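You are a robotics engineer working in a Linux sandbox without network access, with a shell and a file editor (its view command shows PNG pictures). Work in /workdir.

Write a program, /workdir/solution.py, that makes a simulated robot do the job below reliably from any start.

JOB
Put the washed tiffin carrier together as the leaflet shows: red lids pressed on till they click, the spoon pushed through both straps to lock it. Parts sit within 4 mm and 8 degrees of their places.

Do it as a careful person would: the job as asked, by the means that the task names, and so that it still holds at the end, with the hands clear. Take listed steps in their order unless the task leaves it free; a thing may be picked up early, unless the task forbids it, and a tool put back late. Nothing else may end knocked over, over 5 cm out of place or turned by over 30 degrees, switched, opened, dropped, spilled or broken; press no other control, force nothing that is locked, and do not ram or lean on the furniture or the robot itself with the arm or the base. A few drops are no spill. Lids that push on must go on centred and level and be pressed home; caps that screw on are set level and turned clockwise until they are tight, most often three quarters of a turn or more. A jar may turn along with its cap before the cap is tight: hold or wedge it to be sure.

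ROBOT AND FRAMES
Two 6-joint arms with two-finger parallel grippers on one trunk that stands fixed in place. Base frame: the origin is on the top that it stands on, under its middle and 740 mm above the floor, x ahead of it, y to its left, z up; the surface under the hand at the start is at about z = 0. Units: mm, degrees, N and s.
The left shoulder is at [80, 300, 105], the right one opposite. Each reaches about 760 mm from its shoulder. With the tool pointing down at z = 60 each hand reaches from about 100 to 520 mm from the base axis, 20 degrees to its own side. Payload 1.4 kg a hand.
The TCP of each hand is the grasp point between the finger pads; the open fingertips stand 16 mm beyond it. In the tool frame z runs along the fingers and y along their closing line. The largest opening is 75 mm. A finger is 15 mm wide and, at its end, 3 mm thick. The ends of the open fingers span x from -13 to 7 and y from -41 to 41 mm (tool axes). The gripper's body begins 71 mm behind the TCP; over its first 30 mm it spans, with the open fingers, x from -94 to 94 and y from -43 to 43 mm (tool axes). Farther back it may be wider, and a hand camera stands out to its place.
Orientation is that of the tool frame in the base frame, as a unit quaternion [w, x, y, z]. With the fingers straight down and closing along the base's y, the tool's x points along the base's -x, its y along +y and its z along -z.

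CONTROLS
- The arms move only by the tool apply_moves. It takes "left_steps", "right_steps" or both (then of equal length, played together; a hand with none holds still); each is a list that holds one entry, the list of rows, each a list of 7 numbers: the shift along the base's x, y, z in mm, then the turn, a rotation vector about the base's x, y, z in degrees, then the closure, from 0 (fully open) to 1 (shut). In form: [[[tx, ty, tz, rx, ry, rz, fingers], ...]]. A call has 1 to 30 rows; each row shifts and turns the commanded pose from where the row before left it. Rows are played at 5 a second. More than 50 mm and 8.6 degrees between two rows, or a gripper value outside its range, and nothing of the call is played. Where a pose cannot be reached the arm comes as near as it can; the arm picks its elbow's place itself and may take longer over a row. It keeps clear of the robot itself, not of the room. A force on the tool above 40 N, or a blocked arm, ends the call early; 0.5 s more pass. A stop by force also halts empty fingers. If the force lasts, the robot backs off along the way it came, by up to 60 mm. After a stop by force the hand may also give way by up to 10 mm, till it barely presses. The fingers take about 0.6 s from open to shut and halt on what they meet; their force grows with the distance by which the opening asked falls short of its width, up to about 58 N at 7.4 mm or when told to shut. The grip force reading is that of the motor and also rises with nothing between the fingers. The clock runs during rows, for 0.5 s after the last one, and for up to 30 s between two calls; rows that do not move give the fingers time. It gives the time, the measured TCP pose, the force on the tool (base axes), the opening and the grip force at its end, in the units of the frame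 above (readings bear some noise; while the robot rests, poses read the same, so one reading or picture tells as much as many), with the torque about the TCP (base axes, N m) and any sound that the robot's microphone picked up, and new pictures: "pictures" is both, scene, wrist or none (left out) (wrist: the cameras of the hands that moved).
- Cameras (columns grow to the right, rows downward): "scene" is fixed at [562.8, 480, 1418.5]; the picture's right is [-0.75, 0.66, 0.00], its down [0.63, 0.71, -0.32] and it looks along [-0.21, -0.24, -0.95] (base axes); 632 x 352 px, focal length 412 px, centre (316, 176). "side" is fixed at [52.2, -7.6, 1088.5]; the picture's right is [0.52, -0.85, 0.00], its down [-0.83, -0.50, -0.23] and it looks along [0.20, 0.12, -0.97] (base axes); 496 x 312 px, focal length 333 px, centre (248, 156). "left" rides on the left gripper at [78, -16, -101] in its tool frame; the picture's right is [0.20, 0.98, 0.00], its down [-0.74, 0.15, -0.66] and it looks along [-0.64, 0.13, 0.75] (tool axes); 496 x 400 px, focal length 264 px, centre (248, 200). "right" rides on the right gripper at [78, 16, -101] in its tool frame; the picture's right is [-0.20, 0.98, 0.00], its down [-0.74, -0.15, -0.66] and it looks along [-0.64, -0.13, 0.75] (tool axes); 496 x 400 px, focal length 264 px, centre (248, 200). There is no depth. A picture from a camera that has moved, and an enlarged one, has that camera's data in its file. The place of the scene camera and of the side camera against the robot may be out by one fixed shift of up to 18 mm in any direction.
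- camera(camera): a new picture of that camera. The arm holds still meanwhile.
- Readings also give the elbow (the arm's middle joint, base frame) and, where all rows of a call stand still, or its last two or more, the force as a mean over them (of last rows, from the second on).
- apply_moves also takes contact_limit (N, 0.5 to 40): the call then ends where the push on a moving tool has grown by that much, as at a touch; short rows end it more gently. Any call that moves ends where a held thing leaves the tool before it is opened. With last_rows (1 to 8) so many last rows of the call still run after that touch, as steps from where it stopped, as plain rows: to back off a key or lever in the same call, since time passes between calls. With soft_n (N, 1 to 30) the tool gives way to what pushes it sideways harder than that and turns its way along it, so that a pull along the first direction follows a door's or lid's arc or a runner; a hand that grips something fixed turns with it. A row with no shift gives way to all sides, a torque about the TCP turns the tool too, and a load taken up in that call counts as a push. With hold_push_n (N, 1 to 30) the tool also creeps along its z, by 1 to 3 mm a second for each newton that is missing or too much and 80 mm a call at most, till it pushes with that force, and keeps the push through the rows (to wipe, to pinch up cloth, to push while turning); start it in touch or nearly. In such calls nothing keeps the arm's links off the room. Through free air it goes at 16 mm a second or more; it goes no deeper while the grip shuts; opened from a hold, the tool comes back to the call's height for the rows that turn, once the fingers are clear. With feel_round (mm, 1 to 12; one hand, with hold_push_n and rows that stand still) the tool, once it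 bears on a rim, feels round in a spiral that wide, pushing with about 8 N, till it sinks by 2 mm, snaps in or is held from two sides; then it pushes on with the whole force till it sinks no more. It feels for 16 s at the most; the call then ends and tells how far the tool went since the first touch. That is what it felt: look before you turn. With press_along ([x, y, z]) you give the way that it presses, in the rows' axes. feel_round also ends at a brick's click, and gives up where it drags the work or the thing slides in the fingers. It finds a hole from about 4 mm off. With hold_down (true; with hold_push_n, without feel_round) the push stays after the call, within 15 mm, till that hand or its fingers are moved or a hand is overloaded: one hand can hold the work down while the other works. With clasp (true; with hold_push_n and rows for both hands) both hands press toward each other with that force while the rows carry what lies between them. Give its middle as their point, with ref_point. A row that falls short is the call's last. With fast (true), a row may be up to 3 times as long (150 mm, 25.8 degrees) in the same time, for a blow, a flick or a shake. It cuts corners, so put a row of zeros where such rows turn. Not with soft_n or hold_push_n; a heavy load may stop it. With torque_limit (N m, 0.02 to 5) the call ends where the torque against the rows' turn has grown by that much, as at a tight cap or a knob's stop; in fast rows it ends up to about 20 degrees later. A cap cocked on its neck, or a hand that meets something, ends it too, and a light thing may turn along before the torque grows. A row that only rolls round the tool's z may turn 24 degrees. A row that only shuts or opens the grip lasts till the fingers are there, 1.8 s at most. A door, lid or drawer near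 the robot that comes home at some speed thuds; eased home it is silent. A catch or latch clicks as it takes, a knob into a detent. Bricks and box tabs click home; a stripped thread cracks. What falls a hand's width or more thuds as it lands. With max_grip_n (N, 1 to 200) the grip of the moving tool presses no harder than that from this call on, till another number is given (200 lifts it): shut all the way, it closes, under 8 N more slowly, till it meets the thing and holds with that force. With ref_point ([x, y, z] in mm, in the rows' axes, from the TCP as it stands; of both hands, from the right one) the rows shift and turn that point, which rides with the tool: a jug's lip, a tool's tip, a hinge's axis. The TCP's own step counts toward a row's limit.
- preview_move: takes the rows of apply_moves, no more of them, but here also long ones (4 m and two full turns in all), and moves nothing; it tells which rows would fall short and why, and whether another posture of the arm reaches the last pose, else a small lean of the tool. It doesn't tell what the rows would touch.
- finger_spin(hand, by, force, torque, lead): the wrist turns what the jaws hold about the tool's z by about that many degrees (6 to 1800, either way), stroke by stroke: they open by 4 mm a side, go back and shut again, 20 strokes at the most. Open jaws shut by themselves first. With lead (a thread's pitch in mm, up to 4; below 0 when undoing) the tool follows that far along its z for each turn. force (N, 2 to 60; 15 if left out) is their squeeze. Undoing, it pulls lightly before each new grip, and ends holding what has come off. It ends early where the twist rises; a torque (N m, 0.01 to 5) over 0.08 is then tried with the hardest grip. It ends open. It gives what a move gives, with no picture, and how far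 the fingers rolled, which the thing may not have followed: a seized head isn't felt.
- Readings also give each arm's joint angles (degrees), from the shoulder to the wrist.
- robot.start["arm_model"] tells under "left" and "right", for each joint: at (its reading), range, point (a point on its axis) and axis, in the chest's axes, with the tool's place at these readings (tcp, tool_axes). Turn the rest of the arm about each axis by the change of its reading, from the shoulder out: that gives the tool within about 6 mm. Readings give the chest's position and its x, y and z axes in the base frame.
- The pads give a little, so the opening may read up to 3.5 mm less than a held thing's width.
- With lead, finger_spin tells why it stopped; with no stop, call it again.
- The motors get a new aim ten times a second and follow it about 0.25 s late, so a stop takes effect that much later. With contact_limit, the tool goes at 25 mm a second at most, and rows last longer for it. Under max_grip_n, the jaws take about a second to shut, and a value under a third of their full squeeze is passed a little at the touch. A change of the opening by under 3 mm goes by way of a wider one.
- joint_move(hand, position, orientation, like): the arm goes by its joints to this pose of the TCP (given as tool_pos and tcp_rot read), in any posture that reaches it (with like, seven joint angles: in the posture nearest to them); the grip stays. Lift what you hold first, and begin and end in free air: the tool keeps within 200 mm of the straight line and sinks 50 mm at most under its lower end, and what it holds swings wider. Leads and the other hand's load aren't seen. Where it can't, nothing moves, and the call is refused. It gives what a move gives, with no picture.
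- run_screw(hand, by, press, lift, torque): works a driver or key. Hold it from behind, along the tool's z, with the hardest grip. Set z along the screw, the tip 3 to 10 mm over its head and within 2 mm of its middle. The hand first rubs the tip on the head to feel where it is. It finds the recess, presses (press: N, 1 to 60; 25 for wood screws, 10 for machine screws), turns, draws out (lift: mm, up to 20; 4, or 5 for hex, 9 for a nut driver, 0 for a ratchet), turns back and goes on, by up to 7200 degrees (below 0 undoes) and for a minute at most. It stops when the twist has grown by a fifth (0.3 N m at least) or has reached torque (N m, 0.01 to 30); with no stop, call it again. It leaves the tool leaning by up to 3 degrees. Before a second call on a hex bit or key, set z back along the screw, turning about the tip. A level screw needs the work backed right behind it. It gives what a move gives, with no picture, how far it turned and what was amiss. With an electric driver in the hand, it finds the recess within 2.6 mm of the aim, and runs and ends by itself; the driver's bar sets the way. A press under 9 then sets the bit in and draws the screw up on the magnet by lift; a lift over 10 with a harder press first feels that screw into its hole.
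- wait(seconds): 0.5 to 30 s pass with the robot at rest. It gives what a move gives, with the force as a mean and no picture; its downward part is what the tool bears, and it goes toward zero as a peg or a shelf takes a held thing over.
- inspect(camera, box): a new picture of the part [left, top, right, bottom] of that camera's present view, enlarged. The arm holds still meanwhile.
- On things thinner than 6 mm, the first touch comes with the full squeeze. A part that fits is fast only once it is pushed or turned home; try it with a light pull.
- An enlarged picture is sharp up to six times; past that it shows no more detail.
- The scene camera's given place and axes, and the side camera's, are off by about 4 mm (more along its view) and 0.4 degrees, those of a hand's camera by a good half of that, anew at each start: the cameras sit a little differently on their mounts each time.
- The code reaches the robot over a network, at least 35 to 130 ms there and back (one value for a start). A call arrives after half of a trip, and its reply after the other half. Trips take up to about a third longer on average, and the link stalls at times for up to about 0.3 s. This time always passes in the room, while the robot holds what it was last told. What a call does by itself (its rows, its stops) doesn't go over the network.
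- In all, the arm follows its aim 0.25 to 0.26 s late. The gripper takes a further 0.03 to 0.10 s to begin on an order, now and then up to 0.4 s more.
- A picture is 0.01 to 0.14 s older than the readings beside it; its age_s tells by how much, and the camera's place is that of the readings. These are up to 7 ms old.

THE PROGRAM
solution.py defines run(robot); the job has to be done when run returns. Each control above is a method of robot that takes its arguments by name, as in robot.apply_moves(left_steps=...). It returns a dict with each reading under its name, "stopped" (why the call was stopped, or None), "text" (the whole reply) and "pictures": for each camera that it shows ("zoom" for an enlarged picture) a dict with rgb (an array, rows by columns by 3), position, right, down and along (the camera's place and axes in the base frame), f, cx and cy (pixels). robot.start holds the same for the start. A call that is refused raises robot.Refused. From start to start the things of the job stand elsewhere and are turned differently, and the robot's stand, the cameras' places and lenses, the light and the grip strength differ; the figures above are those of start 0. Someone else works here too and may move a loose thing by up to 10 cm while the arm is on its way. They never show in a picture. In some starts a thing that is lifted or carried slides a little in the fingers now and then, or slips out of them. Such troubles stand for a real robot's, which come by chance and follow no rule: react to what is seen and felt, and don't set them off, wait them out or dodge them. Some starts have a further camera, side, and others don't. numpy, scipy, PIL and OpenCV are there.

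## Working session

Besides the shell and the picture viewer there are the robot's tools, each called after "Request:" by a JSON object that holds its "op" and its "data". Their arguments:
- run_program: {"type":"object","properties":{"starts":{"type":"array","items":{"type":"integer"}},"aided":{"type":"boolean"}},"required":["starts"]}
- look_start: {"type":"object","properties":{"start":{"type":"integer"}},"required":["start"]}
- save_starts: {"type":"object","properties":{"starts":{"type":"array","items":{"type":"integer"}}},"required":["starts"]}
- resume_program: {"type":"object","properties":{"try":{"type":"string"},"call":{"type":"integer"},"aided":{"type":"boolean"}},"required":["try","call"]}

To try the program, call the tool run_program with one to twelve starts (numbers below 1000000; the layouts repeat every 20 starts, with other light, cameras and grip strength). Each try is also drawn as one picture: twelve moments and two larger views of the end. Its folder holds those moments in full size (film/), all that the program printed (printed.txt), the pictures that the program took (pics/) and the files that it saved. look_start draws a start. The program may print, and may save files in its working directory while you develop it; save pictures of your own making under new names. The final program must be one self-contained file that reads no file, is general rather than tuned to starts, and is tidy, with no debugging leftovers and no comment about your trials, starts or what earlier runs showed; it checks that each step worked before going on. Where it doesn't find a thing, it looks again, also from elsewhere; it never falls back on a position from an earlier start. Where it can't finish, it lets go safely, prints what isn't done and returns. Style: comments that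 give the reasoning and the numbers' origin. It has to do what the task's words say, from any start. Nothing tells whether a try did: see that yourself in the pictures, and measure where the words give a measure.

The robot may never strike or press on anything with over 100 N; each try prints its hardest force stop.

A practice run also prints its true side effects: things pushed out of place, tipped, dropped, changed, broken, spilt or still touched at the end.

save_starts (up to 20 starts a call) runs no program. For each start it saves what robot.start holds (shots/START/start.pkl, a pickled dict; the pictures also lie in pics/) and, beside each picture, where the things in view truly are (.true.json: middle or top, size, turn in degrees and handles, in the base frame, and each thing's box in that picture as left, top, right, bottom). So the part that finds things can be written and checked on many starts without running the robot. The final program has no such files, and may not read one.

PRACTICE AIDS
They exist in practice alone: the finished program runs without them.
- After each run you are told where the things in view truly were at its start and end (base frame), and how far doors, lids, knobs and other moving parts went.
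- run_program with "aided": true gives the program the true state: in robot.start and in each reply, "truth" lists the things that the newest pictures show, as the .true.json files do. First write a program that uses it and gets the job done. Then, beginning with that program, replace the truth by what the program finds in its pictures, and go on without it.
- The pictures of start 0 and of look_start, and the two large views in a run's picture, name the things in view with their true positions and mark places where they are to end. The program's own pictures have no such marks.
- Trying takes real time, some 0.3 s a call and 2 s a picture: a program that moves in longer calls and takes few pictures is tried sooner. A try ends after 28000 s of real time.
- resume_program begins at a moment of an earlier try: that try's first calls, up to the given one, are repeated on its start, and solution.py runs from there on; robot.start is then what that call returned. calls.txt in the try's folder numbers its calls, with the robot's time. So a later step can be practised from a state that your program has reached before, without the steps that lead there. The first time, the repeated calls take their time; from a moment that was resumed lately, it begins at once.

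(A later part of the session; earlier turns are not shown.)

```bash
cd /workdir && cat src/b_shapes1.py src/c_vision.py
```

```text
# ======================================================================================
# The parts, the room and the hand. All measures are in mm and were taken from close-up
# pictures. A part's origin is the middle of its foot, and its x runs along the strap line.
# ======================================================================================

BOTH = (-1, 1)
STRAP_IN, STRAP_OUT, STRAP_TOP = 65.3, 68.0, 184.0
WINDOW_LOW, WINDOW_HIGH = 167.0, 173.0
TIN_RADIUS, TIN_INSIDE = 60.0, 57.4
TIN_FOOT, TIN_FLOOR = 5.0, 4.0  # the narrow foot that nests in the tier below; the floor's level
WELL_TIN, DEEP_TIN = 48.0, 57.0  # heights
WELL = 29.5  # the two wells lie this far to either side of the strap line
POT_HEIGHT, POT_LID_HEIGHT, POT_LID_SKIRT = 30.0, 10.5, 7.0
DIVIDER_HEIGHT, GROOVE_TOP = 28.0, 30.0
TRAY_FLOOR, TRAY_RIM, SPOON_REST = 4.0, 10.0, 10.0


def frame_shape():
    shape = Shape(Tube(59.9, 0, 7.5), Tube(58.6, 3.8, 7.5, floor=True))
    shape.circle(60.3, 7.7, "ring").circle(58.3, 7.7, "ring").circle(60.3, 0, "ring")
    for end in BOTH:
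        xs = (end * STRAP_IN, end * STRAP_OUT)
        for x in xs:
            shape.line((x, -10, 4), (x, -10, 176), (x, -5, STRAP_TOP), (x, 5, STRAP_TOP), (x, 10, 176), (x, 10, 4),
                       label="strap")
            shape.line(*[(x, y, z) for y, z in ((-6, WINDOW_LOW), (6, WINDOW_LOW), (6, WINDOW_HIGH),
                                                (-6, WINDOW_HIGH), (-6, WINDOW_LOW))], label="window", spacing=1.5)
        for side in BOTH:
            shape.line((end * 60, side * 10, 4), (end * STRAP_OUT, side * 10, 4), label="foot", spacing=1.5)
        shape.box(xs, (-10, 10), (0, WINDOW_LOW)).box(xs, (-10, -6), (166, 174)).box(xs, (6, 10), (166, 174))
        tip = np.vstack([corners(xs, (-10, 10), (WINDOW_HIGH, 176)), corners(xs, (-5, 5), [STRAP_TOP])])
        shape.solid(Hull(tip, -0.15))
    return shape


def tin_shape(height):
    """A tin with a pair of prongs on either side, which ride down the straps."""
    shape = Shape(Tube(TIN_RADIUS - 0.4, TIN_FOOT + 0.2, height - 0.15, floor=False),
                  Tube(TIN_INSIDE + 0.3, TIN_FLOOR - 0.5, height - 0.15, floor=True))
    shape.circle(TIN_RADIUS, height, "rim").circle(TIN_INSIDE, height, "rim")
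    shape.circle(55.2, 2.5, "floor", spacing=6).circle(TIN_RADIUS, TIN_FOOT, "wall", spacing=6)
    shape.flank((0, 0, TIN_FOOT + 1), (0, 0, height - 1), TIN_RADIUS, "wall")
    for end, side in itertools.product(BOTH, BOTH):
        shape.block((end * 58.7, end * 73), (side * 12.3, side * 14.7), (height - 14, height - 6), "prong", 2)
    return shape


def well_tin_shape():
    shape = tin_shape(WELL_TIN)
    for side in BOTH:
        shape.circle(24.7, 5.5, "inner", (0, side * WELL), 4).circle(26.5, 5.5, "inner", (0, side * WELL), 4)
    return shape


def deep_tin_shape():
    """Each groove is two cheeks with a stop between them; the long divider's lie on the strap line."""
    shape = tin_shape(DEEP_TIN)
    for yaw, mouth in ((0, 46), (90, 40), (180, 46), (270, 40)):
        groove = Shape().box((mouth + 7.2, 57), (-2.2, 2.2), (TIN_FLOOR, GROOVE_TOP))
        for side in BOTH:
            groove.block((mouth, 57), (side * 2.2, side * 4.6), (TIN_FLOOR, GROOVE_TOP), "inner")
        shape.include(groove, upright(0, 0, 0, yaw))
    return shape


def pot_shape():
    shape = Shape(Tube(22.1, 1.7, POT_HEIGHT - 0.2, floor=True))
    shape.circle(22.5, POT_HEIGHT, "rim", spacing=2).circle(21.3, POT_HEIGHT, "rim", spacing=2)
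    return shape.circle(22.5, 1.5, "wall").flank((0, 0, 2), (0, 0, POT_HEIGHT - 1), 22.5, "wall", 2)


def pot_lid_shape():
    shape = Shape(Tube(25.6, 0.1, POT_LID_HEIGHT - 0.2, roof=True))
    shape.circle(26, POT_LID_HEIGHT, "rim", spacing=2).circle(26, 0, "rim", spacing=2)
    return shape.flank((0, 0, 1), (0, 0, POT_LID_HEIGHT - 1), 26, "wall", 2)


def lid_shape(radius, low, high, knob, knob_low, knob_high, top):
    """A disc with a knob, whose upright side runs from knob_low to knob_high."""
    shape = Shape(Tube(radius - 0.3, low + 0.1, high - 0.2, roof=True), Tube(knob - 0.3, high, knob_high - 0.1, roof=True),
                  Tube(knob - 1.6, high, top - 0.1, roof=True))
    shape.circle(radius, high, "rim").circle(radius, low, "rim")
    shape.circle(knob, knob_low, "knob", spacing=1.5).circle(knob, knob_high, "knob", spacing=1.5)
    return shape.flank((0, 0, knob_low), (0, 0, knob_high), knob, "knob", 1.5)


def divider_shape(length, notch_up):
    half, top = length / 2, DIVIDER_HEIGHT
    open_edge, shut_edge = (top, 0) if notch_up else (0, top)
    outline = [(-half, shut_edge), (half, shut_edge), (half, open_edge), (2.1, open_edge), (2.1, top / 2),
               (-2.1, top / 2), (-2.1, open_edge), (-half, open_edge), (-half, shut_edge)]
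    shape = Shape().box((-half, half), (-1.5, 1.5), (shut_edge, top / 2))
    for side in BOTH:
        shape.line(*[(x, side * 1.5, z) for x, z in outline], label="rim", spacing=2)
        shape.box((side * 2.1, side * half), (-1.5, 1.5), (0, top))
    return shape


def handle_shape():
    shape = Shape(Placed(Tube(7.7, -49, 49, floor=True, roof=True), pose((0, 0, 48), (0, 90, 0))))
    shape.flank((-49, 0, 48), (49, 0, 48), 8, "bar").block((-75.5, 75.5), (-16, 16), (0, 4), "plate", shortest=5)
    for end in BOTH:
        slot = [(63.7, -11.3), (70, -11.3), (70, 11.3), (63.7, 11.3), (63.7, -11.3)]
        shape.line(*[(end * x, y, 4) for x, y in slot], label="slot", spacing=2)
        shape.include(Shape().circle(8, 0, "bar", spacing=2), pose((end * 49, 0, 48), (0, 90, 0)))
        for side in BOTH:
            leg = [(end * 50, side * 13, 4), (end * 50, side * 13, 19), (end * 44, side * 2, 44)]
            for a, b in zip(leg, leg[1:]):
                shape.flank(a, b, 2, "leg", 5).solid(Rod(a, b, 1.6))
    return shape


SPOON_TIP, SPOON_BOWL = -100.5, 80.5


def spoon_shape():
    """The spoon's x runs from its tip to its bowl, and z = 0 is the underside of its shaft."""
    shape, edge = Shape(), [(SPOON_TIP, 0), (SPOON_TIP, 2), (-96.5, 4.5), (15, 4.5), (61, 3)]
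    for side, z in itertools.product(BOTH, (0, 3)):
        shape.line(*[(x, side * y, z) for x, y in edge], label="shaft", spacing=3)
    shape.solid(Hull([(x, side * y, z) for x, y in edge for side in BOTH for z in (0, 3)], -0.15))
    angle = np.linspace(0, 2 * np.pi, 37)
    ring = np.stack([SPOON_BOWL + 20 * np.cos(angle), 13.5 * np.sin(angle), 0 * angle], axis=1)
    return shape.line(*ring, label="bowl").solid(Hull(np.vstack([ring[::3], ring[::3] * (1, 0.5, 1) + 3 * UP,
                                                                 ring[::3] * (1, 0.5, 1) - 3 * UP]), -0.5))


def finger_shape(side):
    """One finger, with y = 0 at its pad: a flat fin that is straight on the camera's side."""
    sections = [(16, -5, 3), (-14, -34, 8), (-37, -62, 17.5), (-44, -94, 20.5), (-56, -94, 25.5), (-72, -94, 25.5)]
    rings = [corners((7, far), (0, side * thickness), [z]) for z, far, thickness in sections]
    return Shape(*[Hull(np.vstack(rings[a:b])) for a, b in ((0, 2), (1, 3), (2, 6))])


def finger_edges(opening, side):
    """What a hand's own camera sees of its fingers; the two differ a little at their roots."""
    shape = Shape()
    outer = {-1: [(6, 25.3, -55.9), (6.1, 25.2, -64)], 1: [(5.6, 23.6, -50.8), (4.6, 24.6, -71)]}
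    inner = [(5, 0, 12.9), (-5.1, 0, 12.8), (-20, 0.2, -4), (-36.7, 1.4, -22), (-49.4, 2.3, -36)]
    for finger in BOTH:
        for edge in ([(6, 0, 12.9), (6, 2.7, 12.9), (6.2, 7.5, -14.1)] + outer[finger], inner):
            shape.line(*[(x, side * finger * (opening / 2 + y), z) for x, y, z in edge], label="finger")
    return shape


def camera_mount(side):
    """The hand camera's pose in the tool's axes, as the robot's description gives it."""
    axes = [[0.2031 * side, -0.7384, -0.6431], [0.9792, 0.1534 * side, 0.133 * side], [0, -0.6567, 0.7542]]
    return pose((78, -16.3 * side, -101), Rotation.from_matrix(axes).as_matrix())


RAIL = Hull(corners((-94, 12), (-43, 43), (-86, -66)))


def palm_shape(side):
    """The rail, the motors and the camera on its stalk."""
    camera = (84, -16 * side, -110)
    shape = Shape(RAIL).box((-94, -73), (-30, 30), (-100, -82))
    return shape.solid(Rod((-44, 0, -110), (-44, 0, -166), 35), Rod((-20, 0, -114), camera, 6), Rod(camera, camera, 17))


def holder_shape():
    """The two cheeks between which a divider stands."""
    return Shape().box((-20, 20), (1.8, 6), (0, 11)).box((-20, 20), (-6, -1.8), (0, 11))


def rests_shape():
    """The two blocks on which the spoon lies, in the spoon's axes."""
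    return Shape().box((-63, -57), (-15, 15), (-SPOON_REST, 0)).box((52, 58), (-15, 15), (-SPOON_REST, 0))


def tray_shape(x, y):
    """A tray that reaches this far from its middle; its corners are rounded."""
    shape = Shape().box((-x, x), (-y, y), (0, TRAY_FLOOR))
    for side in BOTH:
        for inward in (0, 3):
            shape.line(*corners([side * (x - inward)], (20 - y, y - 20), [TRAY_RIM]), label="rim", spacing=10)
            shape.line(*corners((20 - x, x - 20), [side * (y - inward)], [TRAY_RIM]), label="rim", spacing=10)
        shape.box((side * (x - 4), side * x), (-y, y), (0, TRAY_RIM)).box((-x, x), (side * (y - 4), side * y), (0, TRAY_RIM))
    return shape


# The work corner, from the middle of the leaflet's foot: the leaflet (A3, leaning back by 25
# degrees), the three walls, and the point midway between the two trays. The corner is told from
# the trays, so the side walls are taken 10 mm nearer than they are.
LEAFLET = np.array([(0, -210, 0), (0, 210, 0), (125, 210, 268), (125, -210, 268)], float)
WALL_AHEAD, WALL_ASIDE = 200.0, 590.0
BETWEEN_TRAYS = np.array([-180.0, -10.0, 0.0])


def room_shape():
    far = 2000
    shape = Shape(Hull(np.vstack([LEAFLET, LEAFLET * (1, 1, 0) + (10, 0, 0)]), -0.15))
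    shape.box((-far, far), (-far, far), (-100, 0)).box((WALL_AHEAD, far), (-far, far), (0, far))
    for side in BOTH:
        shape.box((-far, far), (side * WALL_ASIDE, side * far), (0, far))
    return shape


POLE_ZONE = Rod((0, 0, 60), (-110, 0, 540), 46)  # the robot keeps its arms this far from its own pole


def stand_solids():
    """The robot's camera pole, which leans back, and the arms' feet, in the base frame."""
    solids = [Tube(52, 0, 40, roof=True), Rod((0, 0, 0), (0, 0, 100), 40), Rod((0, 0, 60), (-110, 0, 540), 28)]
    for side in BOTH:
        solids += [Hull(corners((24, 96), (side * 200, side * 400), (0, 20))),
                   Tube(45, 0, 60, roof=True, at=(60, side * 300))]
    return solids

# ======================================================================================
# Pictures, and fitting a part's edges to them
# ======================================================================================


class Picture:
    """One picture with its lens data; `frame` is the camera's pose as the robot reads it."""

    BINS = 12  # edge directions told apart in the coarse search

    def __init__(self, data):
        self.rgb = np.ascontiguousarray(data["rgb"])
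        self.height, self.width = self.rgb.shape[:2]
        self.f = float(data["f"])
        self.centre = np.array([data["cx"], data["cy"]]) - 0.5  # pixel middles are at n + 0.5
        axes = np.stack([data["right"], data["down"], data["along"]], axis=1)
        self.frame = pose(data["position"], Rotation.from_matrix(axes).as_matrix())

    def pixels(self, points):
        """Where points, given in the camera's axes, show."""
        return self.centre + self.f * points[..., :2] / np.maximum(points[..., 2:], 1.0)

    def inside(self, pixels, border=3):
        return ((pixels >= border) & (pixels < np.array([self.width, self.height]) - border)).all(-1)

    @staticmethod
    def sample(image, pixels):
        flat = pixels.reshape(-1, pixels.shape[-2], 2).astype(np.float32)
        values = cv2.remap(image, flat, None, cv2.INTER_LINEAR, borderMode=cv2.BORDER_REPLICATE)
        return values.reshape(pixels.shape[:-1] + image.shape[2:])

    def slopes(self):
        """Colour slopes along columns and rows, in units of the picture's own grain."""
        # The root evens out the contrast of edges in dark and in bright places.
        smooth = cv2.GaussianBlur(np.sqrt(self.rgb.astype(np.float32) + 8), (0, 0), 0.8)
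        dx = cv2.Scharr(smooth, -1, 1, 0) / 32
        dy = cv2.Scharr(smooth, -1, 0, 1) / 32
        grain = np.percentile(norm(dx[::3, ::3]) + norm(dy[::3, ::3]), 35) / 2
        scale = np.float32(1 / np.clip(grain, 0.035, 0.08))
        return dx * scale, dy * scale

    def gaps(self):
        """For each edge direction, a map of the distance to the nearest such edge, in quarter pixels."""
        dx, dy = self.slopes
        xx, yy, xy = (np.einsum("ijk,ijk->ij", a, b) for a, b in ((dx, dx), (dy, dy), (dx, dy)))
        angle = 0.5 * np.arctan2(2 * xy, xx - yy)
        strength = 20 * np.sqrt(np.hypot(xx - yy, 2 * xy))
        edges = cv2.Canny((strength * np.cos(angle)).astype(np.int16), (strength * np.sin(angle)).astype(np.int16),
                          45, 90, L2gradient=True) > 0
        maps = []
        for k in range(self.BINS):
            free = np.ones(edges.shape, np.uint8)
            free[edges] = np.abs(wrapped(np.degrees(angle[edges]) - 180 * k / self.BINS, 180)) > 16
            maps.append(cv2.convertScaleAbs(np.minimum(cv2.distanceTransform(free, cv2.DIST_L2, 3), 64), alpha=4))
        return np.stack(maps)

    def only(self, colour):
        """The same picture, but blind to edges that don't border on this colour (None: any)."""
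        if colour is None:
            return self
        hue, spread, saturation = colour
        hsv = cv2.cvtColor(cv2.blur(self.rgb, (2, 2)), cv2.COLOR_RGB2HSV_FULL).astype(np.float32)
        right = (np.abs(wrapped(hsv[..., 0] * 360 / 256 - hue)) < spread) & (hsv[..., 1] > 255 * saturation) & (hsv[..., 2] > 25)
        near = cv2.dilate(cv2.erode(right.astype(np.uint8), np.ones((2, 2))), np.ones((9, 9)))
        result = copy.copy(self)
        result.slopes = [slope * near[..., None] for slope in self.slopes]
        vars(result).pop("gaps", None)
        return result


def nearness(reach):
    """For each value of a map of gaps: 1 on an edge, fading over `reach` pixels."""
    return 1 / (1 + (np.arange(256, dtype=np.float32) / 4 / reach) ** 2)


def direction_bins(normals):
    return np.round(np.arctan2(normals[:, 1], normals[:, 0]) * Picture.BINS / np.pi).astype(int) % Picture.BINS


def balanced(values, labels):
    """A mean over edge points in which a small feature (a knob, a prong) counts nearly as much as a long edge."""
    _, feature, counts = np.unique(labels, return_inverse=True, return_counts=True)
    return float(np.average(values, weights=np.minimum(counts, 20)[feature] / counts[feature]))


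class Outline:
    """The edge points of a shape that a camera can see, as they fall in a picture."""

    def __init__(self, picture, shape, in_camera, blockers=()):
        eye = inverse(in_camera)[:3, 3]
        points, tangents, labels = shape.edges_seen_from(eye)
        seen = carry(in_camera, points)
        keep = picture.inside(picture.pixels(seen)) & (seen[:, 2] > 20)
        for solid, solid_in_camera in blockers:
            back = inverse(solid_in_camera)
            keep[keep] = ~solid.hides(carry(back, seen[keep]), back[:3, 3])
        points, seen, self.labels = points[keep], seen[keep], labels[keep]
        self.count = len(points)
        self.pixels = picture.pixels(seen)
        # How a point's pixel moves when the point moves along the shape's own axes.
        lens = np.zeros((self.count, 2, 3))
        lens[:, 0, 0] = lens[:, 1, 1] = 1
        lens[:, :, 2] = -seen[:, :2] / seen[:, 2:]
        lens = (lens * (picture.f / seen[:, 2])[:, None, None]) @ in_camera[:3, :3]
        along = unit(np.einsum("nij,nj->ni", lens, tangents[keep]))
        self.normals = np.stack([-along[:, 1], along[:, 0]], axis=1)
        swing = np.radians(np.cross(np.eye(3)[None], points[:, None]))
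        self.motion = np.concatenate([lens, lens @ np.swapaxes(swing, 1, 2)], axis=2)
        self.across = np.einsum("ni,nij->nj", self.normals, self.motion)
        self.points = points

    def lie(self, picture, reach):
        """How well the outline lies near clear edges, from 0 to 1."""
        return balanced(self.edges_nearby(picture, reach)[1].max(axis=1), self.labels) if self.count else 0.0

    def edges_nearby(self, picture, reach):
        """Across each point: the offsets (pixels) of the picture's edges and how clear they are."""
        offsets = np.arange(-reach, reach + 0.25, 0.5)
        spots = self.pixels[:, None] + offsets[None, :, None] * self.normals[:, None]
        nx, ny = self.normals[:, None, :1], self.normals[:, None, 1:]
        along = np.stack([-self.normals[:, 1], self.normals[:, 0]], axis=1)[:, None]
        dx, dy = (sum(picture.sample(slope, spots + k * along) for k in (-1.5, 0, 1.5)) / 3
                  for slope in picture.slopes)
        across, sideways = norm(dx * nx + dy * ny), norm(dy * nx - dx * ny)
        before, here, after = across[:, :-2], across[:, 1:-1], across[:, 2:]
        peak = (here > before) & (here >= after) & (here > 2 * sideways[:, 1:-1]) & (here > 1.6)
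        vertex = 0.25 * (before - after) / np.minimum(before - 2 * here + after, -1e-6)
        return offsets[1:-1] + np.clip(vertex, -0.5, 0.5), peak * here ** 2 / (here ** 2 + 16)


class Fit:
    """A shape's pose in a camera's axes, how sure it is, and how much of the outline backs it."""

    def __init__(self, in_camera, information, matched, labels):
        self.in_camera, self.information = in_camera, information
        self.matched, self.labels = matched, labels
        self.count = len(matched)
        self.support, self.likeness = float(matched.mean()), balanced(matched, labels)


def search_pose(picture, shape, guess, covariance, blockers, size):
    """The few poses within the uncertainty of a guess whose outlines lie best on the edges.

    A swarm of poses is drawn from the uncertainty and scored on blurred edge maps; the best
    breed the next, narrower swarm, which is scored on sharper maps.
    """
    outline = Outline(picture, shape, guess, blockers)
    if outline.count < 12:
        return []
    chosen = np.linspace(0, outline.count - 1, min(outline.count, 140)).astype(int)
    points, bins = outline.points[chosen].astype(np.float32), direction_bins(outline.normals[chosen])
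    values, vectors = np.linalg.eigh(covariance)
    root = vectors * np.sqrt(np.maximum(values, 1e-12))
    effect = outline.across[chosen] @ root  # pixels across the edges for each sigma
    gains, ways = np.linalg.eigh(effect.T @ effect / len(chosen))
    gains = np.sqrt(np.maximum(gains, 1e-9))
    rng = np.random.default_rng(0)

    def scores(swarm, reach):
        steps = swarm @ root.T
        frames = np.zeros((len(swarm), 4, 4), np.float32)
        frames[:, :3, :3], frames[:, :3, 3], frames[:, 3, 3] = rotation(steps[:, 3:]), steps[:, :3], 1
        pixels = np.rint(picture.pixels(carry(guess @ frames, points))).astype(int)
        gaps = picture.gaps[bins, np.clip(pixels[..., 1], 0, picture.height - 1), np.clip(pixels[..., 0], 0, picture.width - 1)]
        return nearness(reach)[gaps].mean(axis=1) - 0.004 * (swarm ** 2).sum(axis=1)

    def best_apart(swarm, score, spacing, count):
        spots, picked = swarm @ ways * gains, []
        score = score.copy()
        while len(picked) < count and np.isfinite(score).any():
            picked.append(int(np.argmax(score)))
            score[norm(spots - spots[picked[-1]]) < spacing] = -np.inf
        return swarm[picked]

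    reaches = [r for r in (10, 5, 2.5) if r < gains.max() / 1.5] + [1.2]
    swarm = rng.normal(size=(size, 6)) * 1.3
    swarm[0] = 0
    for reach in reaches:
        for share in (1.0, 0.5):
            parents = best_apart(swarm, scores(swarm, reach), share * reach, size // 180)
            spread = np.minimum(0.6 * share * reach / gains, 0.7)
            swarm = np.repeat(parents, 50, axis=0)
            swarm += (rng.normal(size=swarm.shape) * spread) @ ways.T * (np.arange(len(swarm)) % 50 > 0)[:, None]
    return [nudged(guess, root @ best) for best in best_apart(swarm, scores(swarm, 1.2), 1.5, 1 + size // 1000)]


def refine_pose(picture, shape, start, guess, covariance, blockers=()):
    """Least squares on the distances between outline and edges; far or faint edges count less.

    Blur makes dark things look smaller and bright ones larger. So a seventh unknown lets the
    outline swell by a fraction of a pixel, lest that be taken for a change of distance.
    """
    prior = np.pad(np.linalg.inv(covariance), (0, 1))
    prior[6, 6] = 1 / 0.35 ** 2
    current, fit = start, None
    for sigma in (2.0, 1.2, 0.8):
        outline = Outline(picture, shape, current, blockers)
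        if outline.count < 12:
            return None
        spokes = outline.pixels - outline.pixels.mean(axis=0)
        across = np.column_stack([outline.across, (outline.normals * spokes).sum(axis=1) / norm(spokes).mean()])
        offsets, clarity = outline.edges_nearby(picture, 3 * sigma + 1)
        away, step = np.append(step_between(guess, current), 0), np.zeros(7)
        for _ in range(4):
            misfit = offsets - (across @ step)[:, None]
            likely = clarity * np.exp(-0.5 * (misfit / sigma) ** 2)
            likely /= likely.sum(axis=1, keepdims=True) + 0.12
            # Neighbouring points share their errors: some 30 of them are independent, each to 0.5 pixel.
            weight = min(1.0, 30 / outline.count) / 0.5 ** 2
            information = weight * (across.T * likely.sum(axis=1)) @ across
            pull = weight * across.T @ (likely * offsets).sum(axis=1)
            step = np.linalg.solve(information + prior, pull - prior @ away)
        current = nudged(current, step[:6])
        misfit = offsets - (across @ step)[:, None]
        matched = np.minimum((clarity * np.exp(-0.5 * (misfit / 1.0) ** 2)).max(axis=1) / 0.6, 1)
        swell = information[:6, 6]
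        information = information[:6, :6] - np.outer(swell, swell) / (information[6, 6] + prior[6, 6])
        fit = Fit(current, information, matched, outline.labels)
    fit.surprise = float(step_between(guess, current) @ prior[:6, :6] @ step_between(guess, current))
    fit.score = fit.support - 0.004 * fit.surprise
    return fit


def fit_pose(picture, shape, guess, covariance, blockers=(), size=3000):
    """The best fit of a shape near a guess of its pose in the camera's axes, or None."""
    starts = search_pose(picture, shape, guess, covariance, blockers, size)
    fits = [refine_pose(picture, shape, start, guess, covariance, blockers) for start in starts]
    return max((fit for fit in fits if fit), key=lambda fit: fit.score, default=None)
```

```bash
cd /workdir && cat src/d_kinds.py src/d_overview.py src/d_planning0.py
```

```text
# ======================================================================================
# The kinds of parts, and the ways to take hold of them
# ======================================================================================

FINGER_END = np.array([(7, 0, 16), (-5, 0, 16)], float)  # the two corners of a fingertip


def pinch(x, y, low, heading, tilt):
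    """The tool's pose that has the pads at x, y and the fingers' lowest corner at the level `low`."""
    turn = hand_turn(heading, tilt)
    pad = carry(turn, (0, 0, 9))
    return shifted(turn, (x - pad[0], y - pad[1], low - carry(turn, FINGER_END)[:, 2].min()))


class Kind:
    """A kind of thing.

    It looks the same after a turn by `period` (0 if it is round), and its edges at the height
    `level` make up its outline from above. `grips` are tool poses in its axes, each with a cost
    (mm of clearance worth giving for it); between the pads it is `width` wide.
    """

    def __init__(self, name, shape, period, level=0.0, width=0.0, grips=(), colour=None):
        self.name, self.shape, self.period, self.level = name, shape, period, level
        self.width, self.colour = width, colour
        self.flat = np.ptp(shape.bounds[:, 1]) < 4
        self.turns = np.array([upright(0, 0, 0, yaw) for yaw in range(0, 360, period or 12)])
        self.grips = np.array([grip for grip, _ in grips])
        self.costs = np.array([cost for _, cost in grips])
        self.balls = balls_round(shape, 5.0) if grips else None
        self.height = shape.bounds[1, 2]
        self.radius = norm(shape.points[:, :2]).max(initial=0)
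        self.top = (np.abs(shape.points[:, 2] - level) < 1) & (np.abs(shape.tangents[:, 2]) < 0.1)
        radii = norm(shape.points[:, :2])
        self.circle = self.top.any() and np.ptp(radii[self.top]) < 3.5
        if self.circle:
            self.top &= radii > radii[self.top].max() - 0.5  # an inner edge may be lost in glare

    def fills(self, opening):
        """Whether shut fingers that stop at this opening hold the thing; the pads give by up to 3.5 mm."""
        return max(self.width - 4.5, 0.8) < opening < self.width + 4

    def covers(self, points):
        """Which of these points lie above or below the thing."""
        low, high = self.shape.bounds[:, :2]
        return norm(points[:, :2]) < high[1] if self.circle else ((points[:, :2] > low) & (points[:, :2] < high)).all(axis=1)


def round_grips(*lows):
    return [(pinch(0, 0, low, 0, tilt), abs(tilt - 15) / 25 + extra)
            for low, extra in lows for tilt in (-20, -10, 0, 10, 20, 30, 38, 46)]


def rim_grips(height):
    """Across the wall. A tilted fin lies less far along the curved wall than an upright one."""
    middle = (TIN_RADIUS + TIN_INSIDE) / 2
    return [(pinch(middle * np.cos(np.radians(angle)), middle * np.sin(np.radians(angle)), height - 17, angle + way, tilt),
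             abs(tilt - 28) / 10)
            for angle in range(30, 151, 12) for way in (-90, 90) for tilt in (10, 20, 28, 36, 44)]


def strap_grips():
    return [(pinch((STRAP_IN + STRAP_OUT) / 2, 0, 150, heading, tilt), abs(tilt - 30) / 20)
            for heading in (-90, 90) for tilt in (0, 10, 20, 30, 40, 50)]


def divider_grips():
    return [(pinch(x, 0, DIVIDER_HEIGHT - 10, 0, tilt), abs(x) / 20 + abs(tilt - 15) / 25)
            for x in (-30, -26, -22, -18, -10, 0, 12) for tilt in (0, 7, 10, 13, 16, 20, 26, 34, 42)]


def bar_grips():
    return [(pinch(x, 0, 37, 0, tilt), abs(x) / 10 + abs(tilt - 25) / 25)
            for x in (-24, -12, 0, 12) for tilt in (0, 10, 20, 28, 36, 44, 52)]


def bowl_grips():
    """Across the bowl, which stays outside the straps; from behind it, the camera looks along the shaft."""
    return [(pinch(SPOON_BOWL + 2, 0, -6.5, heading, tilt), abs(tilt - 25) / 25 + extra)
            for heading, extra in ((180, 0), (0, 4)) for tilt in (-10, 0, 10, 18, 26, 34, 42)]


# Hue, its spread (degrees) and least saturation.
RED, ORANGE, YELLOW, GREEN = (358, 14, 0.35), (23, 12, 0.35), (45, 12, 0.45), (125, 35, 0.25)

FRAME = Kind("frame", frame_shape(), 180, 7.7, STRAP_OUT - STRAP_IN, strap_grips())
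TWO_WELL_TIN = Kind("two-well tin", well_tin_shape(), 180, WELL_TIN, 2.6, rim_grips(WELL_TIN))
GROOVED_TIN = Kind("deep tin", deep_tin_shape(), 180, DEEP_TIN, 2.6, rim_grips(DEEP_TIN))
POT = Kind("pot", pot_shape(), 0, POT_HEIGHT, 45, round_grips((POT_HEIGHT - 14, 0), (POT_HEIGHT - 9, 1.5)))
POT_LID = Kind("red lid", pot_lid_shape(), 0, POT_LID_HEIGHT, 52, round_grips((2.5, 0)), RED)
LONG_DIVIDER = Kind("long divider", divider_shape(104, True), 180, DIVIDER_HEIGHT, 3, divider_grips(), GREEN)
SHORT_DIVIDER = Kind("short divider", divider_shape(92, False), 180, DIVIDER_HEIGHT, 3, divider_grips(), ORANGE)
FLAT_LID = Kind("flat lid", lid_shape(55.5, 0, 2, 7.8, 4.5, 12.8, 14), 0, 2, 15.6, round_grips((4.5, 0)))
KNOB_LID = Kind("knobbed lid", lid_shape(60.5, TIN_FOOT, 8, 15.6, 9.4, 19.6, 21), 0, 8, 31.2, round_grips((10.5, 0)))
HANDLE = Kind("handle", handle_shape(), 180, 4, 16, bar_grips())
SPOON = Kind("spoon", spoon_shape(), 360, 0, 27, bowl_grips())
HOLDER, RESTS = Kind("holder", holder_shape(), 180), Kind("spoon rests", rests_shape(), 360)
CREAM_TRAY = Kind("cream tray", tray_shape(165, 190), 180, TRAY_RIM)
YELLOW_TRAY = Kind("yellow tray", tray_shape(165, 170), 180, TRAY_RIM, colour=YELLOW)
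ROOM = Kind("room", room_shape(), 360)

# ======================================================================================
# Finding parts anywhere on the table
# ======================================================================================

TABLE = np.array([(-90.0, -620.0), (730.0, 620.0)])  # the part of the table that the arms reach


def lens_matrix(picture):
    """From a direction in the base frame to a pixel."""
    return np.array([[picture.f, 0, picture.centre[0]], [0, picture.f, picture.centre[1]], [0, 0, 1]]) @ picture.frame[:3, :3].T


def plan_view(pictures, area=TABLE):
    """Pictures from one place, pieced together and redrawn as if that camera looked straight down.

    A millimetre of the table is a pixel. Whatever is level keeps its true shape in this view.
    The first picture only fills what the others leave out.
    """
    eye, (height, width) = pictures[0].frame[:3, 3], (area[1] - area[0]).astype(int)
    view = Picture(dict(rgb=np.zeros((height, width, 3), np.uint8), f=eye[2], cx=area[1, 1] - eye[1], cy=area[1, 0] - eye[0],
                        position=eye, right=(0, -1, 0), down=(-1, 0, 0), along=(0, 0, -1)))
    total, weights = np.full((height, width, 3), 1e-4 * pictures[0].rgb.mean(), np.float32), np.full((height, width), 1e-4, np.float32)
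    for picture in pictures:
        rows, columns = (np.minimum(np.arange(n), np.arange(n)[::-1]) for n in (picture.height, picture.width))
        fading = np.minimum(np.minimum.outer(rows, columns), 25).astype(np.float32) ** 2 * (1e-4 if picture is pictures[0] else 1)
        mapping = lens_matrix(picture) @ np.linalg.inv(lens_matrix(view))
        weight = cv2.warpPerspective(fading, mapping, (width, height), flags=cv2.WARP_INVERSE_MAP | cv2.INTER_LINEAR)
        total += weight[..., None] * cv2.warpPerspective(picture.rgb, mapping, (width, height), borderMode=cv2.BORDER_REPLICATE,
                                                         flags=cv2.WARP_INVERSE_MAP | cv2.INTER_LINEAR)
        weights += weight
    view.rgb = np.rint(total / weights[..., None]).astype(np.uint8)
    return view


def likely_places(view, kind, floor):
    """Poses at which a kind's outline from above lies best on a plan view's edges."""
    shape, step = kind.shape, 2
    # Each feature gets as many points, however short its edges are.
    features = [np.flatnonzero(kind.top & (shape.labels == label)) for label in np.unique(shape.labels[kind.top])]
    chosen = np.concatenate([f[np.linspace(0, len(f) - 1, 60 // len(features)).astype(int)] for f in features])
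    points, tangents = shape.points[chosen] * (1, 1, 0), shape.tangents[chosen]
    depth = view.frame[2, 3] - floor - kind.level
    reach = norm(points).max() * view.f / depth
    # Turns that move the outline's far end by about five pixels; one turn will do for a circle.
    yaws = [0.0] if kind.circle else np.arange(0, kind.period, np.degrees(5 / reach))
    border = int(reach / step) + 2
    maps = np.pad((100 * nearness(2.0 if kind.circle else 3.0)).astype(np.int16)[view.gaps[:, ::step, ::step]], [(0, 0), (border,) * 2, (border,) * 2])
    height, width = np.array(maps.shape[1:]) - 2 * border
    best, best_yaw = np.zeros((height, width), np.float32), np.zeros((height, width))
    for yaw in yaws:
        turn = view.frame[:3, :3].T @ rotation((0, 0, yaw))
        shifts = np.rint((points @ turn.T)[:, :2] * view.f / depth / step).astype(int) + border
        total = np.zeros((height, width), np.int16)
        for (column, row), direction in zip(shifts, direction_bins(np.cross(UP, tangents) @ turn.T)):
            total += maps[direction, row:row + height, column:column + width]
        best_yaw[total > best] = yaw
        best = np.maximum(best, total)
    best /= 100 * len(points)
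    # Where edges of all directions crowd, anything fits.
    crowd = cv2.blur(maps.mean(axis=0, dtype=np.float32), (border, border))[border:-border, border:-border] / 100
    best = (best - crowd) / (1.05 - crowd)
    rows, columns = np.nonzero((best == cv2.dilate(best, np.ones((9, 9)))) & (best > 0.3))
    for k in np.argsort(-best[rows, columns])[:60]:
        across = (step * np.array([columns[k], rows[k]]) - view.centre) * depth / view.f
        top = carry(view.frame, (*across, depth))
        yield upright(*top[:2], floor, best_yaw[rows[k], columns[k]])


def overlap(kind, place, other, at):
    """Whether two things would stand in each other."""
    return any(a.covers(carry(inverse(p) @ q, b.shape.points[b.top] * 0.8)).any() for a, p, b, q in ((kind, place, other, at), (other, at, kind, place)))

# ======================================================================================
# Keeping clear: the arm as balls, the room as solids, and ways between them
# ======================================================================================

FINGERS = {side: finger_shape(side) for side in BOTH}
PALMS = {side: palm_shape(side) for side in BOTH}
# The fingertips go into tight places and are covered finely, the rest more loosely.
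FINGER_BALLS = np.vstack([balls_round(solid, slack) for solid, slack in zip(FINGERS[1].solids, (1.6, 3.5, 7.0))])
PALM_BALLS = {side: np.vstack([balls_round(solid, 7.0) for solid in PALMS[side].solids]) for side in BOTH}
MM_PER_DEGREE = np.array([8.0, 8.0, 7.0, 4.5, 3.2, 2.5])  # how far each joint swings the far end of the hand
CLEAR = 30.0  # clearances are worked out up to this
ROOMY = 24.0  # with this much the arm may go at full pace
HOPELESS = -3.0  # the balls stand out of the hand by 2 to 7 mm, so a slight overlap need not be a touch


def link_rods(side, joints):
    """End points and radii of upper arm, elbow, forearm and wrist link; the forearm is set off by 60 mm."""
    shoulder, elbow, knuckle, wrist, _ = arm_points(side, joints)
    axis = unit(np.cross(UP, (wrist - arm_foot(side)) * [1, 1, 0]))
    along, bend = unit(knuckle - elbow), np.radians(ELBOW_STRAIGHT)
    bump = elbow + 60 * (np.sin(bend) * along + np.cos(bend) * np.cross(along, axis))
    return [(shoulder, elbow, 46.0), (elbow, bump, 55.0), (bump, knuckle, 40.0), (knuckle, wrist, 42.0)]


class Obstacles:
    """Solids in the base frame, sorted out by their bounds before any exact distance is taken."""

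    def __init__(self, solids):
        self.solids = list(solids)
        self.low, self.high = np.array([solid.bounds for solid in self.solids]).transpose(1, 0, 2)

    def clearance(self, middles, radii):
        """For each of several sets of balls, the least gap to anything."""
        gaps = np.full(middles.shape[:2], CLEAR)
        reach = radii + CLEAR
        low, high = (middles - reach[:, None]).transpose(2, 0, 1), (middles + reach[:, None]).transpose(2, 0, 1)
        near = ((low.min(axis=2).T[:, None] < self.high) & (high.max(axis=2).T[:, None] > self.low)).all(axis=2)
        for index in np.flatnonzero(near.any(axis=0)):
            sets = np.flatnonzero(near[:, index])
            close = np.ones((len(sets), len(radii)), bool)
            for axis in range(3):
                close &= (low[axis, sets] < self.high[index, axis]) & (high[axis, sets] > self.low[index, axis])
            which, ball = np.nonzero(close)
            if len(ball):
                gap = self.solids[index].distance(middles[sets[which], ball]) - radii[ball]
                gaps[sets[which], ball] = np.minimum(gaps[sets[which], ball], gap)
        return gaps.min(axis=1)


class Reach:
    """What one arm can do among obstacles, with a given opening and load (balls in the tool's axes).

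    Joint angles are meant as the arm reads them; `offsets` and `mount` turn them into the true pose.
    """

    def __init__(self, side, offsets, mount, solids, opening, load=None):
        self.side, self.offsets, self.mount = side, offsets, mount
        self.obstacles = Obstacles(solids)
        fingers = [FINGER_BALLS * (1, s, 1, 1) + (0, s * opening / 2, 0, 0) for s in BOTH]
        self.balls = np.vstack(fingers + [PALM_BALLS[side]] + ([] if load is None else [load]))
        # The wrist motor is always close to the forearm; what sticks out may swing into the own arm.
        self.outer = norm(self.balls[:, :3] - (-44, 0, -166)) > 110

    def joints(self, tools):
        return joints_for(self.side, inverse(self.mount) @ tools) - self.offsets

    def tools(self, joints):
        return self.mount @ tool_pose(self.side, joints + self.offsets)

    def room(self, joints):
        return np.minimum(joint_room(joints), joint_room(joints + self.offsets))

    def clearance(self, joints):
        """The least gap (mm) between arm, hand or load and anything else, for a stack of postures."""
        return np.concatenate([self._clearance(joints[k:k + 100]) for k in range(0, len(joints), 100)] + [[]])

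    def _clearance(self, joints):
        hand = carry(self.tools(joints), self.balls[:, :3])
        gap = self.obstacles.clearance(hand, self.balls[:, 3])
        rods = link_rods(self.side, joints + self.offsets)
        shares = [np.linspace(0.45, 1, 5), np.array([1.0]), np.linspace(0.15, 1, 7), np.array([1.0])]
        links = np.concatenate([a[:, None] + share[:, None] * (b - a)[:, None]
                                for (a, b, _), share in zip(rods, shares)], axis=1)
        radii = np.concatenate([[rod[2]] * len(share) for rod, share in zip(rods, shares)])
        gap = np.minimum(gap, self.obstacles.clearance(carry(self.mount, links), radii))
        outer, sizes = hand[:, self.outer][:, ::3], self.balls[self.outer, 3][::3]
        for (a, b, radius), spare in ((rods[0], 15), (rods[2], -10)):
            own = segment_gap(outer, a[:, None], b[:, None]) - sizes - radius - spare
            gap = np.minimum(gap, own.min(axis=1))
        # Near joint 1's axis a small step of the wrist would swing the whole arm round.
        return np.minimum(gap, norm((rods[3][1] - arm_foot(self.side))[:, :2]) - 70)

    def ease(self, tools):
        """For rows of tool poses: the least clearance along each row, cut down near the joints' limits."""
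        joints = self.joints(tools)
        room = self.room(joints).min(axis=1) - 1
        result = np.where(room > 0, np.minimum(3 * room, CLEAR), -np.inf)
        for k in range(tools.shape[1]):
            alive = result > HOPELESS
            result[alive] = np.minimum(result[alive], self.clearance(joints[alive, k]))
        return np.where(result > HOPELESS, result, -np.inf)

    def lead(self, start):
        """Postures that lead out of a tight place, along the straight line of the tool with most room."""
        if self.clearance(start[None])[0] >= ROOMY:
            return [start]
        ways = unit([way for way in itertools.product((-1, 0, 1), (-1, 0, 1), (0, 1)) if any(way)])
        tool = self.tools(start)
        flat = upright(0, 0, 0, yaw_of(tool))[:3, :3]
        joints = self.joints(np.array([[shifted(tool, flat @ way * far) for far in range(10, 170, 10)] for way in ways]))
        gaps = np.full(joints.shape[:2], -np.inf)
        within = self.room(joints) > 1
        gaps[within] = self.clearance(joints[within])
        least = np.minimum.accumulate(gaps, axis=1)
        worths = np.minimum(least, 12) + np.minimum(gaps, ROOMY + 2) / 2 - np.arange(gaps.shape[1]) / 20
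        way, far = np.unravel_index(np.argmax(worths), worths.shape)
        if not np.isfinite(worths[way, far]):
            return [start]
        return [start, *joints[way, far % 7:far + 1:7]]

    def route(self, start, goal):
        """Postures that lead from start to goal in straight joint moves, or None."""
        ends = self.clearance(np.array([start, goal]))
        if self.clearance(np.linspace(start, goal, int(norm((goal - start) * MM_PER_DEGREE) / 10) + 3)).min() >= min(ends.min(), ROOMY) - 1 > 8:
            return [start, goal]
        first, last = self.lead(start), self.lead(goal)
        middle = self.way(first[-1], last[-1], ROOMY) or self.way(first[-1], last[-1], 10.0)
        return middle and first[:-1] + middle + last[-2::-1]

    def way(self, start, goal, margin):
        """Postures that lead from start to goal with a margin, or None.

        Two trees of free moves grow toward each other. Next to its ends, which may lie in tight
        places, the way needs only as much room as these have.
        """
        ends = np.array([start, goal])
        tight = self.clearance(ends)
        tight = np.minimum(0.8 * tight, tight - 1)

        def free_part(a, b):
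            """How much of the move from a to b is free (0 to 1)."""
            shares = np.linspace(0, 1, int(norm((b - a) * MM_PER_DEGREE) / 14) + 2)[1:]
            for first in range(0, len(shares), 24):
                joints = a + shares[first:first + 24, None] * (b - a)
                needed = (tight + 0.1 * norm((joints[:, None] - ends) * MM_PER_DEGREE)).min(axis=1)
                blocked = np.flatnonzero(self.clearance(joints) < np.minimum(needed, margin))
                if len(blocked):
                    return shares[first + blocked[0] - 1] if first + blocked[0] else 0.0
            return 1.0

        def grow(tree, aim):
            branch = min(tree, key=lambda chain: norm((chain[-1] - aim) * MM_PER_DEGREE))
            share = free_part(branch[-1], aim)
            if share > 0:
                tree.append(branch + [branch[-1] + (share if share == 1 else 0.8 * share) * (aim - branch[-1])])
            return share

        rng = np.random.default_rng(0)
        trees, aim = ([[start]], [[goal]]), goal
        for attempt in range(600):
            first, second = trees[attempt % 2], trees[1 - attempt % 2]
            if grow(first, aim) > 0 and grow(second, first[-1][-1]) == 1:
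                chain = trees[0][-1] + trees[1][-1][-2::-1]
                break
            spread = rng.choice([60, 150, 300]) / MM_PER_DEGREE
            aim = second[rng.integers(len(second))][-1] + rng.normal(size=6) * spread
            aim = np.clip(aim, JOINT_LOW + 2 + np.abs(self.offsets), JOINT_HIGH - 2 - np.abs(self.offsets))
        else:
            return None
        for _ in range(12 if len(chain) > 2 else 0):  # cut corners
            (i, j), (u, v) = np.sort(rng.choice(len(chain) - 1, 2, replace=False)), rng.random(2)
            a, b = chain[i] + u * (chain[i + 1] - chain[i]), chain[j] + v * (chain[j + 1] - chain[j])
            if free_part(a, b) == 1:
                chain = chain[:i + 1] + [a, b] + chain[j + 1:]
        short, at = [chain[0]], 0
        while at < len(chain) - 1:
            at = next(k for k in range(len(chain) - 1, at, -1) if k == at + 1 or free_part(chain[at], chain[k]) == 1)
            short.append(chain[at])
        return short
```

```bash
cd /workdir && cat src/d_tracking.py src/e_arm.py
```

```text
# ======================================================================================
# Where things are: a tree of poses, with one Kalman filter for all their errors
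#
# The arms' readings are off by several degrees, and the cameras sit loosely on their mounts.
# These errors stay put, so each picture of a part also teaches the filter about the arm.
# ======================================================================================


def variances(*sigmas):
    return np.diag(np.square(np.array(sigmas, float)))


def passed_down(local):
    """How a small step of a pose shows in the axes of another that is fixed to it at `local`."""
    turn, result = local[:3, :3].T, np.zeros((6, 6))
    result[:3, :3] = result[3:, 3:] = turn
    result[:3, 3:] = turn @ np.radians(np.cross(np.eye(3), local[:3, 3])).T
    return result


class Node:
    """A pose relative to a parent (None: the base frame). Its error is a step in its own axes."""

    def __init__(self, parent, local):
        self.parent, self.local, self.slot = parent, local, None

    @property
    def pose(self):
        return self.local if self.parent is None else self.parent.pose @ self.local

    @property
    def place(self):
        return self.pose[:3, 3]

    def own_sway(self):
        return np.eye(6)

    def correct(self, step):
        self.local = nudged(self.local, step)

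    def rides_on(self, other):
        return self is other or (self.parent is not None and self.parent.rides_on(other))


class Links(Node):
    """The tool's pose from the joints. The errors: six joint offsets, and the arm's shift and tilt on its foot."""

    def __init__(self, side, joints):
        self.parent, self.slot, self.side = None, None, side
        self.home, self.errors = joints, np.zeros(11)
        self.set_joints(joints)

    def set_joints(self, joints):
        self.joints = joints
        trials = self.errors + np.vstack([np.zeros(11), 0.01 * np.eye(11)])
        mounts = np.tile(np.eye(4), (len(trials), 1, 1))
        mounts[:, :3, :3] = rotation(np.pad(trials[:, 9:], ((0, 0), (0, 1))))
        # The readings are truest where the hand starts, so the shift counts from there.
        homes = mounts @ tool_pose(self.side, self.home + trials[:, :6])
        mounts = shifted(mounts, trials[:, 6:9] + tool_pose(self.side, self.home)[:3, 3] - homes[:, :3, 3])
        tools = mounts @ tool_pose(self.side, joints + trials[:, :6])
        self.offsets, self.mount, self.local = self.errors[:6], mounts[0], tools[0]
        steps = inverse(tools[0]) @ tools[1:]
        self._sway = np.hstack([steps[:, :3, 3], rotation_vector(steps)]).T / 0.01

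    def own_sway(self):
        return self._sway

    def correct(self, step):
        self.errors = self.errors + step
        self.set_joints(self.joints)


class Part(Node):
    def __init__(self, kind, parent, local):
        super().__init__(parent, local)
        self.kind, self.shape = kind, kind.shape
        self.confirmed = False  # whether a hand's camera has seen it from close by

    @property
    def solid(self):
        return Placed(self.shape, self.pose)

    @property
    def lineage(self):
        """The part, and one after the other the parts that it stands on."""
        return [self] + (self.parent.lineage if isinstance(self.parent, Part) else [])

    @property
    def footing(self):
        return self.lineage[-1]


class Belief:
    """The joint uncertainty of all nodes."""

    def __init__(self):
        self.nodes, self.covariance = [], np.zeros((0, 0))

    def add(self, node, *sigmas):
        size = len(self.covariance)
        node.slot = slice(size, size + len(sigmas))
        self.covariance = np.pad(self.covariance, (0, len(sigmas)))
        self.nodes.append(node)
        self.loosen(node, *sigmas)
        return node

    def loosen(self, node, *sigmas):
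        self.covariance[node.slot, node.slot] += variances(*sigmas)

    def sway(self, node):
        """The step of a node's pose in the base frame for each error of the state."""
        if node is None:
            return np.zeros((6, len(self.covariance)))
        result = passed_down(node.local) @ self.sway(node.parent)
        if node.slot:
            result[:, node.slot] += node.own_sway()
        return result

    def relative(self, node, base):
        """A node's pose in the axes of another, and the sway of that."""
        local = node.pose if base is None else inverse(base.pose) @ node.pose
        return local, self.sway(node) - passed_down(local) @ self.sway(base)

    def doubt(self, node, base):
        sway = self.relative(node, base)[1]
        return sway @ self.covariance @ sway.T

    def learn(self, node, base, found, information, doubt):
        """Take in a fit of a node's relative pose that was made with `doubt` as its prior."""
        local, sway = self.relative(node, base)
        cross = self.covariance @ sway.T
        change = cross @ np.linalg.solve(doubt, step_between(local, found))
        self.covariance -= cross @ np.linalg.solve(np.eye(6) + information @ doubt, information) @ cross.T
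        self.covariance = (self.covariance + self.covariance.T) / 2
        for other in self.nodes:
            other.correct(change[other.slot])

    def assume(self, node, base, local, information):
        """Take in that a node stands at this relative pose."""
        doubt = self.doubt(node, base) + 1e-6 * np.eye(6)
        present = self.relative(node, base)[0]
        step = doubt @ np.linalg.solve(np.eye(6) + information @ doubt, information @ step_between(present, local))
        self.learn(node, base, nudged(present, step), information, doubt)

    def transform(self, node, rows):
        """Replace a node's errors by this blend of all errors."""
        self.covariance[node.slot] = rows @ self.covariance
        self.covariance[:, node.slot] = self.covariance @ rows.T

    def hand_over(self, node, parent):
        """From now on the node moves with this parent."""
        node.local, sway = self.relative(node, parent)
        node.parent = parent
        self.transform(node, sway)

    def reset(self, node, parent, local, *sigmas):
        """Forget where a node was."""
        node.parent, node.local = parent, local
        self.transform(node, np.zeros((6, len(self.covariance))))
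        self.loosen(node, *sigmas)

    def fade(self, node, kept, *sigmas):
        """Let a small error partly give way to a fresh one of the same size."""
        rows = np.zeros((6, len(self.covariance)))
        rows[:, node.slot] = kept * np.eye(6)
        self.transform(node, rows)
        node.local = nudged(np.eye(4), kept * step_between(np.eye(4), node.local))
        self.loosen(node, *np.sqrt(1 - kept ** 2) * np.array(sigmas))

# ======================================================================================
# The arms
# ======================================================================================

WIDE_OPEN = 75.0
# Upright over its foot, an arm hides little from the cameras and is out of the other's way.
REST = np.array([0.0, -15, 50, 25, 90, 0])
FOLDED = np.array([0.0, -32, 100, 62, 90, 0])  # the same for an arm that holds a part, which stays low
WOBBLE = (0.5, 0.5, 0.5, 0.15, 0.15, 0.15)  # what fixed joint offsets leave unexplained (mm, degrees)
STICKING = np.array([0.1, 0.2, 0.2, 0.5, 0.5, 0.5])  # degrees by which friction holds each joint back
MOST_SAG = 2.0  # degrees; more than a joint gives under the weight of arm and part


class Trouble(Exception):
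    """A step didn't go as planned."""


class Lost(Trouble):
    """A part isn't where it was believed to be."""

    def __init__(self, part):
        super().__init__(f"the {part.kind.name} isn't where it was")
        self.part = part


class Missing(Exception):
    """A part can't be found at all."""


class Arm:
    """One arm: what it reads, what it was last told (`aim`), and what the filter makes of it."""

    def __init__(self, name, belief, reply):
        self.name, self.side, self.belief = name, SIDE[name], belief
        # The readings are off most at the wrist: the tool is said to lie 2 to 6 degrees from them.
        self.links = belief.add(Links(self.side, self.joints_in(reply)), 0.6, 0.6, 0.6, 3.5, 1.6, 2.5, 3, 3, 3, 0.7, 0.7)
        self.tool = belief.add(Node(self.links, np.eye(4)), *WOBBLE)
        self.camera = belief.add(Node(self.tool, camera_mount(self.side)), 1.3, 1.3, 2.8, 0.2, 0.2, 0.2)
        self.aim, self.sag, self.opening, self.held = self.joints, np.zeros(6), WIDE_OPEN, None
        self.note(reply)

    @property
    def joints(self):
        return self.links.joints

    def joints_in(self, reply):
        """The tool's pose is read more finely than the joint angles, so these are worked out from it."""
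        w, x, y, z = reply[f"{self.name}_tcp_rot"]
        joints = joints_for(self.side, pose(reply[f"{self.name}_tool_pos"], Rotation.from_quat([x, y, z, w]).as_matrix()))
        listed = np.delete(reply[f"{self.name}_joint angles"], 2)
        return joints if np.abs(joints - listed).max() < 1.5 else listed

    def note(self, reply):
        joints = self.joints_in(reply)
        moved = norm((joints - self.joints) * MM_PER_DEGREE)
        if moved > 1.5:
            self.belief.fade(self.tool, np.exp(-(moved + 20) / 300), *WOBBLE)
        self.links.set_joints(joints)
        self.width = reply[f"{self.name}_grip_width"]
        self.force = np.array(reply[f"{self.name}_contact_force"])

    def joints_to(self, tool):
        """The readings at which the tool truly has this pose."""
        return joints_for(self.side, inverse(self.links.mount) @ tool @ inverse(self.tool.local)) - self.links.offsets

    def miss(self, tool, point):
        """How far a point of the tool is from where this pose has it, and the turn that is missing."""
        here = self.tool.pose
        return carry(tool, point) - carry(here, point), rotation_vector(tool[:3, :3] @ here[:3, :3].T)

    def fingers(self):
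        return [Placed(FINGERS[s], self.tool.pose @ pose((0, s * self.width / 2, 0))) for s in BOTH]

    def rods(self):
        rods = link_rods(self.side, self.joints + self.links.offsets)
        return [Rod(*carry(self.links.mount, [a, b]), radius) for a, b, radius in rods]

    def solids(self):
        return self.rods() + self.fingers() + [Placed(PALMS[self.side], self.tool.pose)]
```

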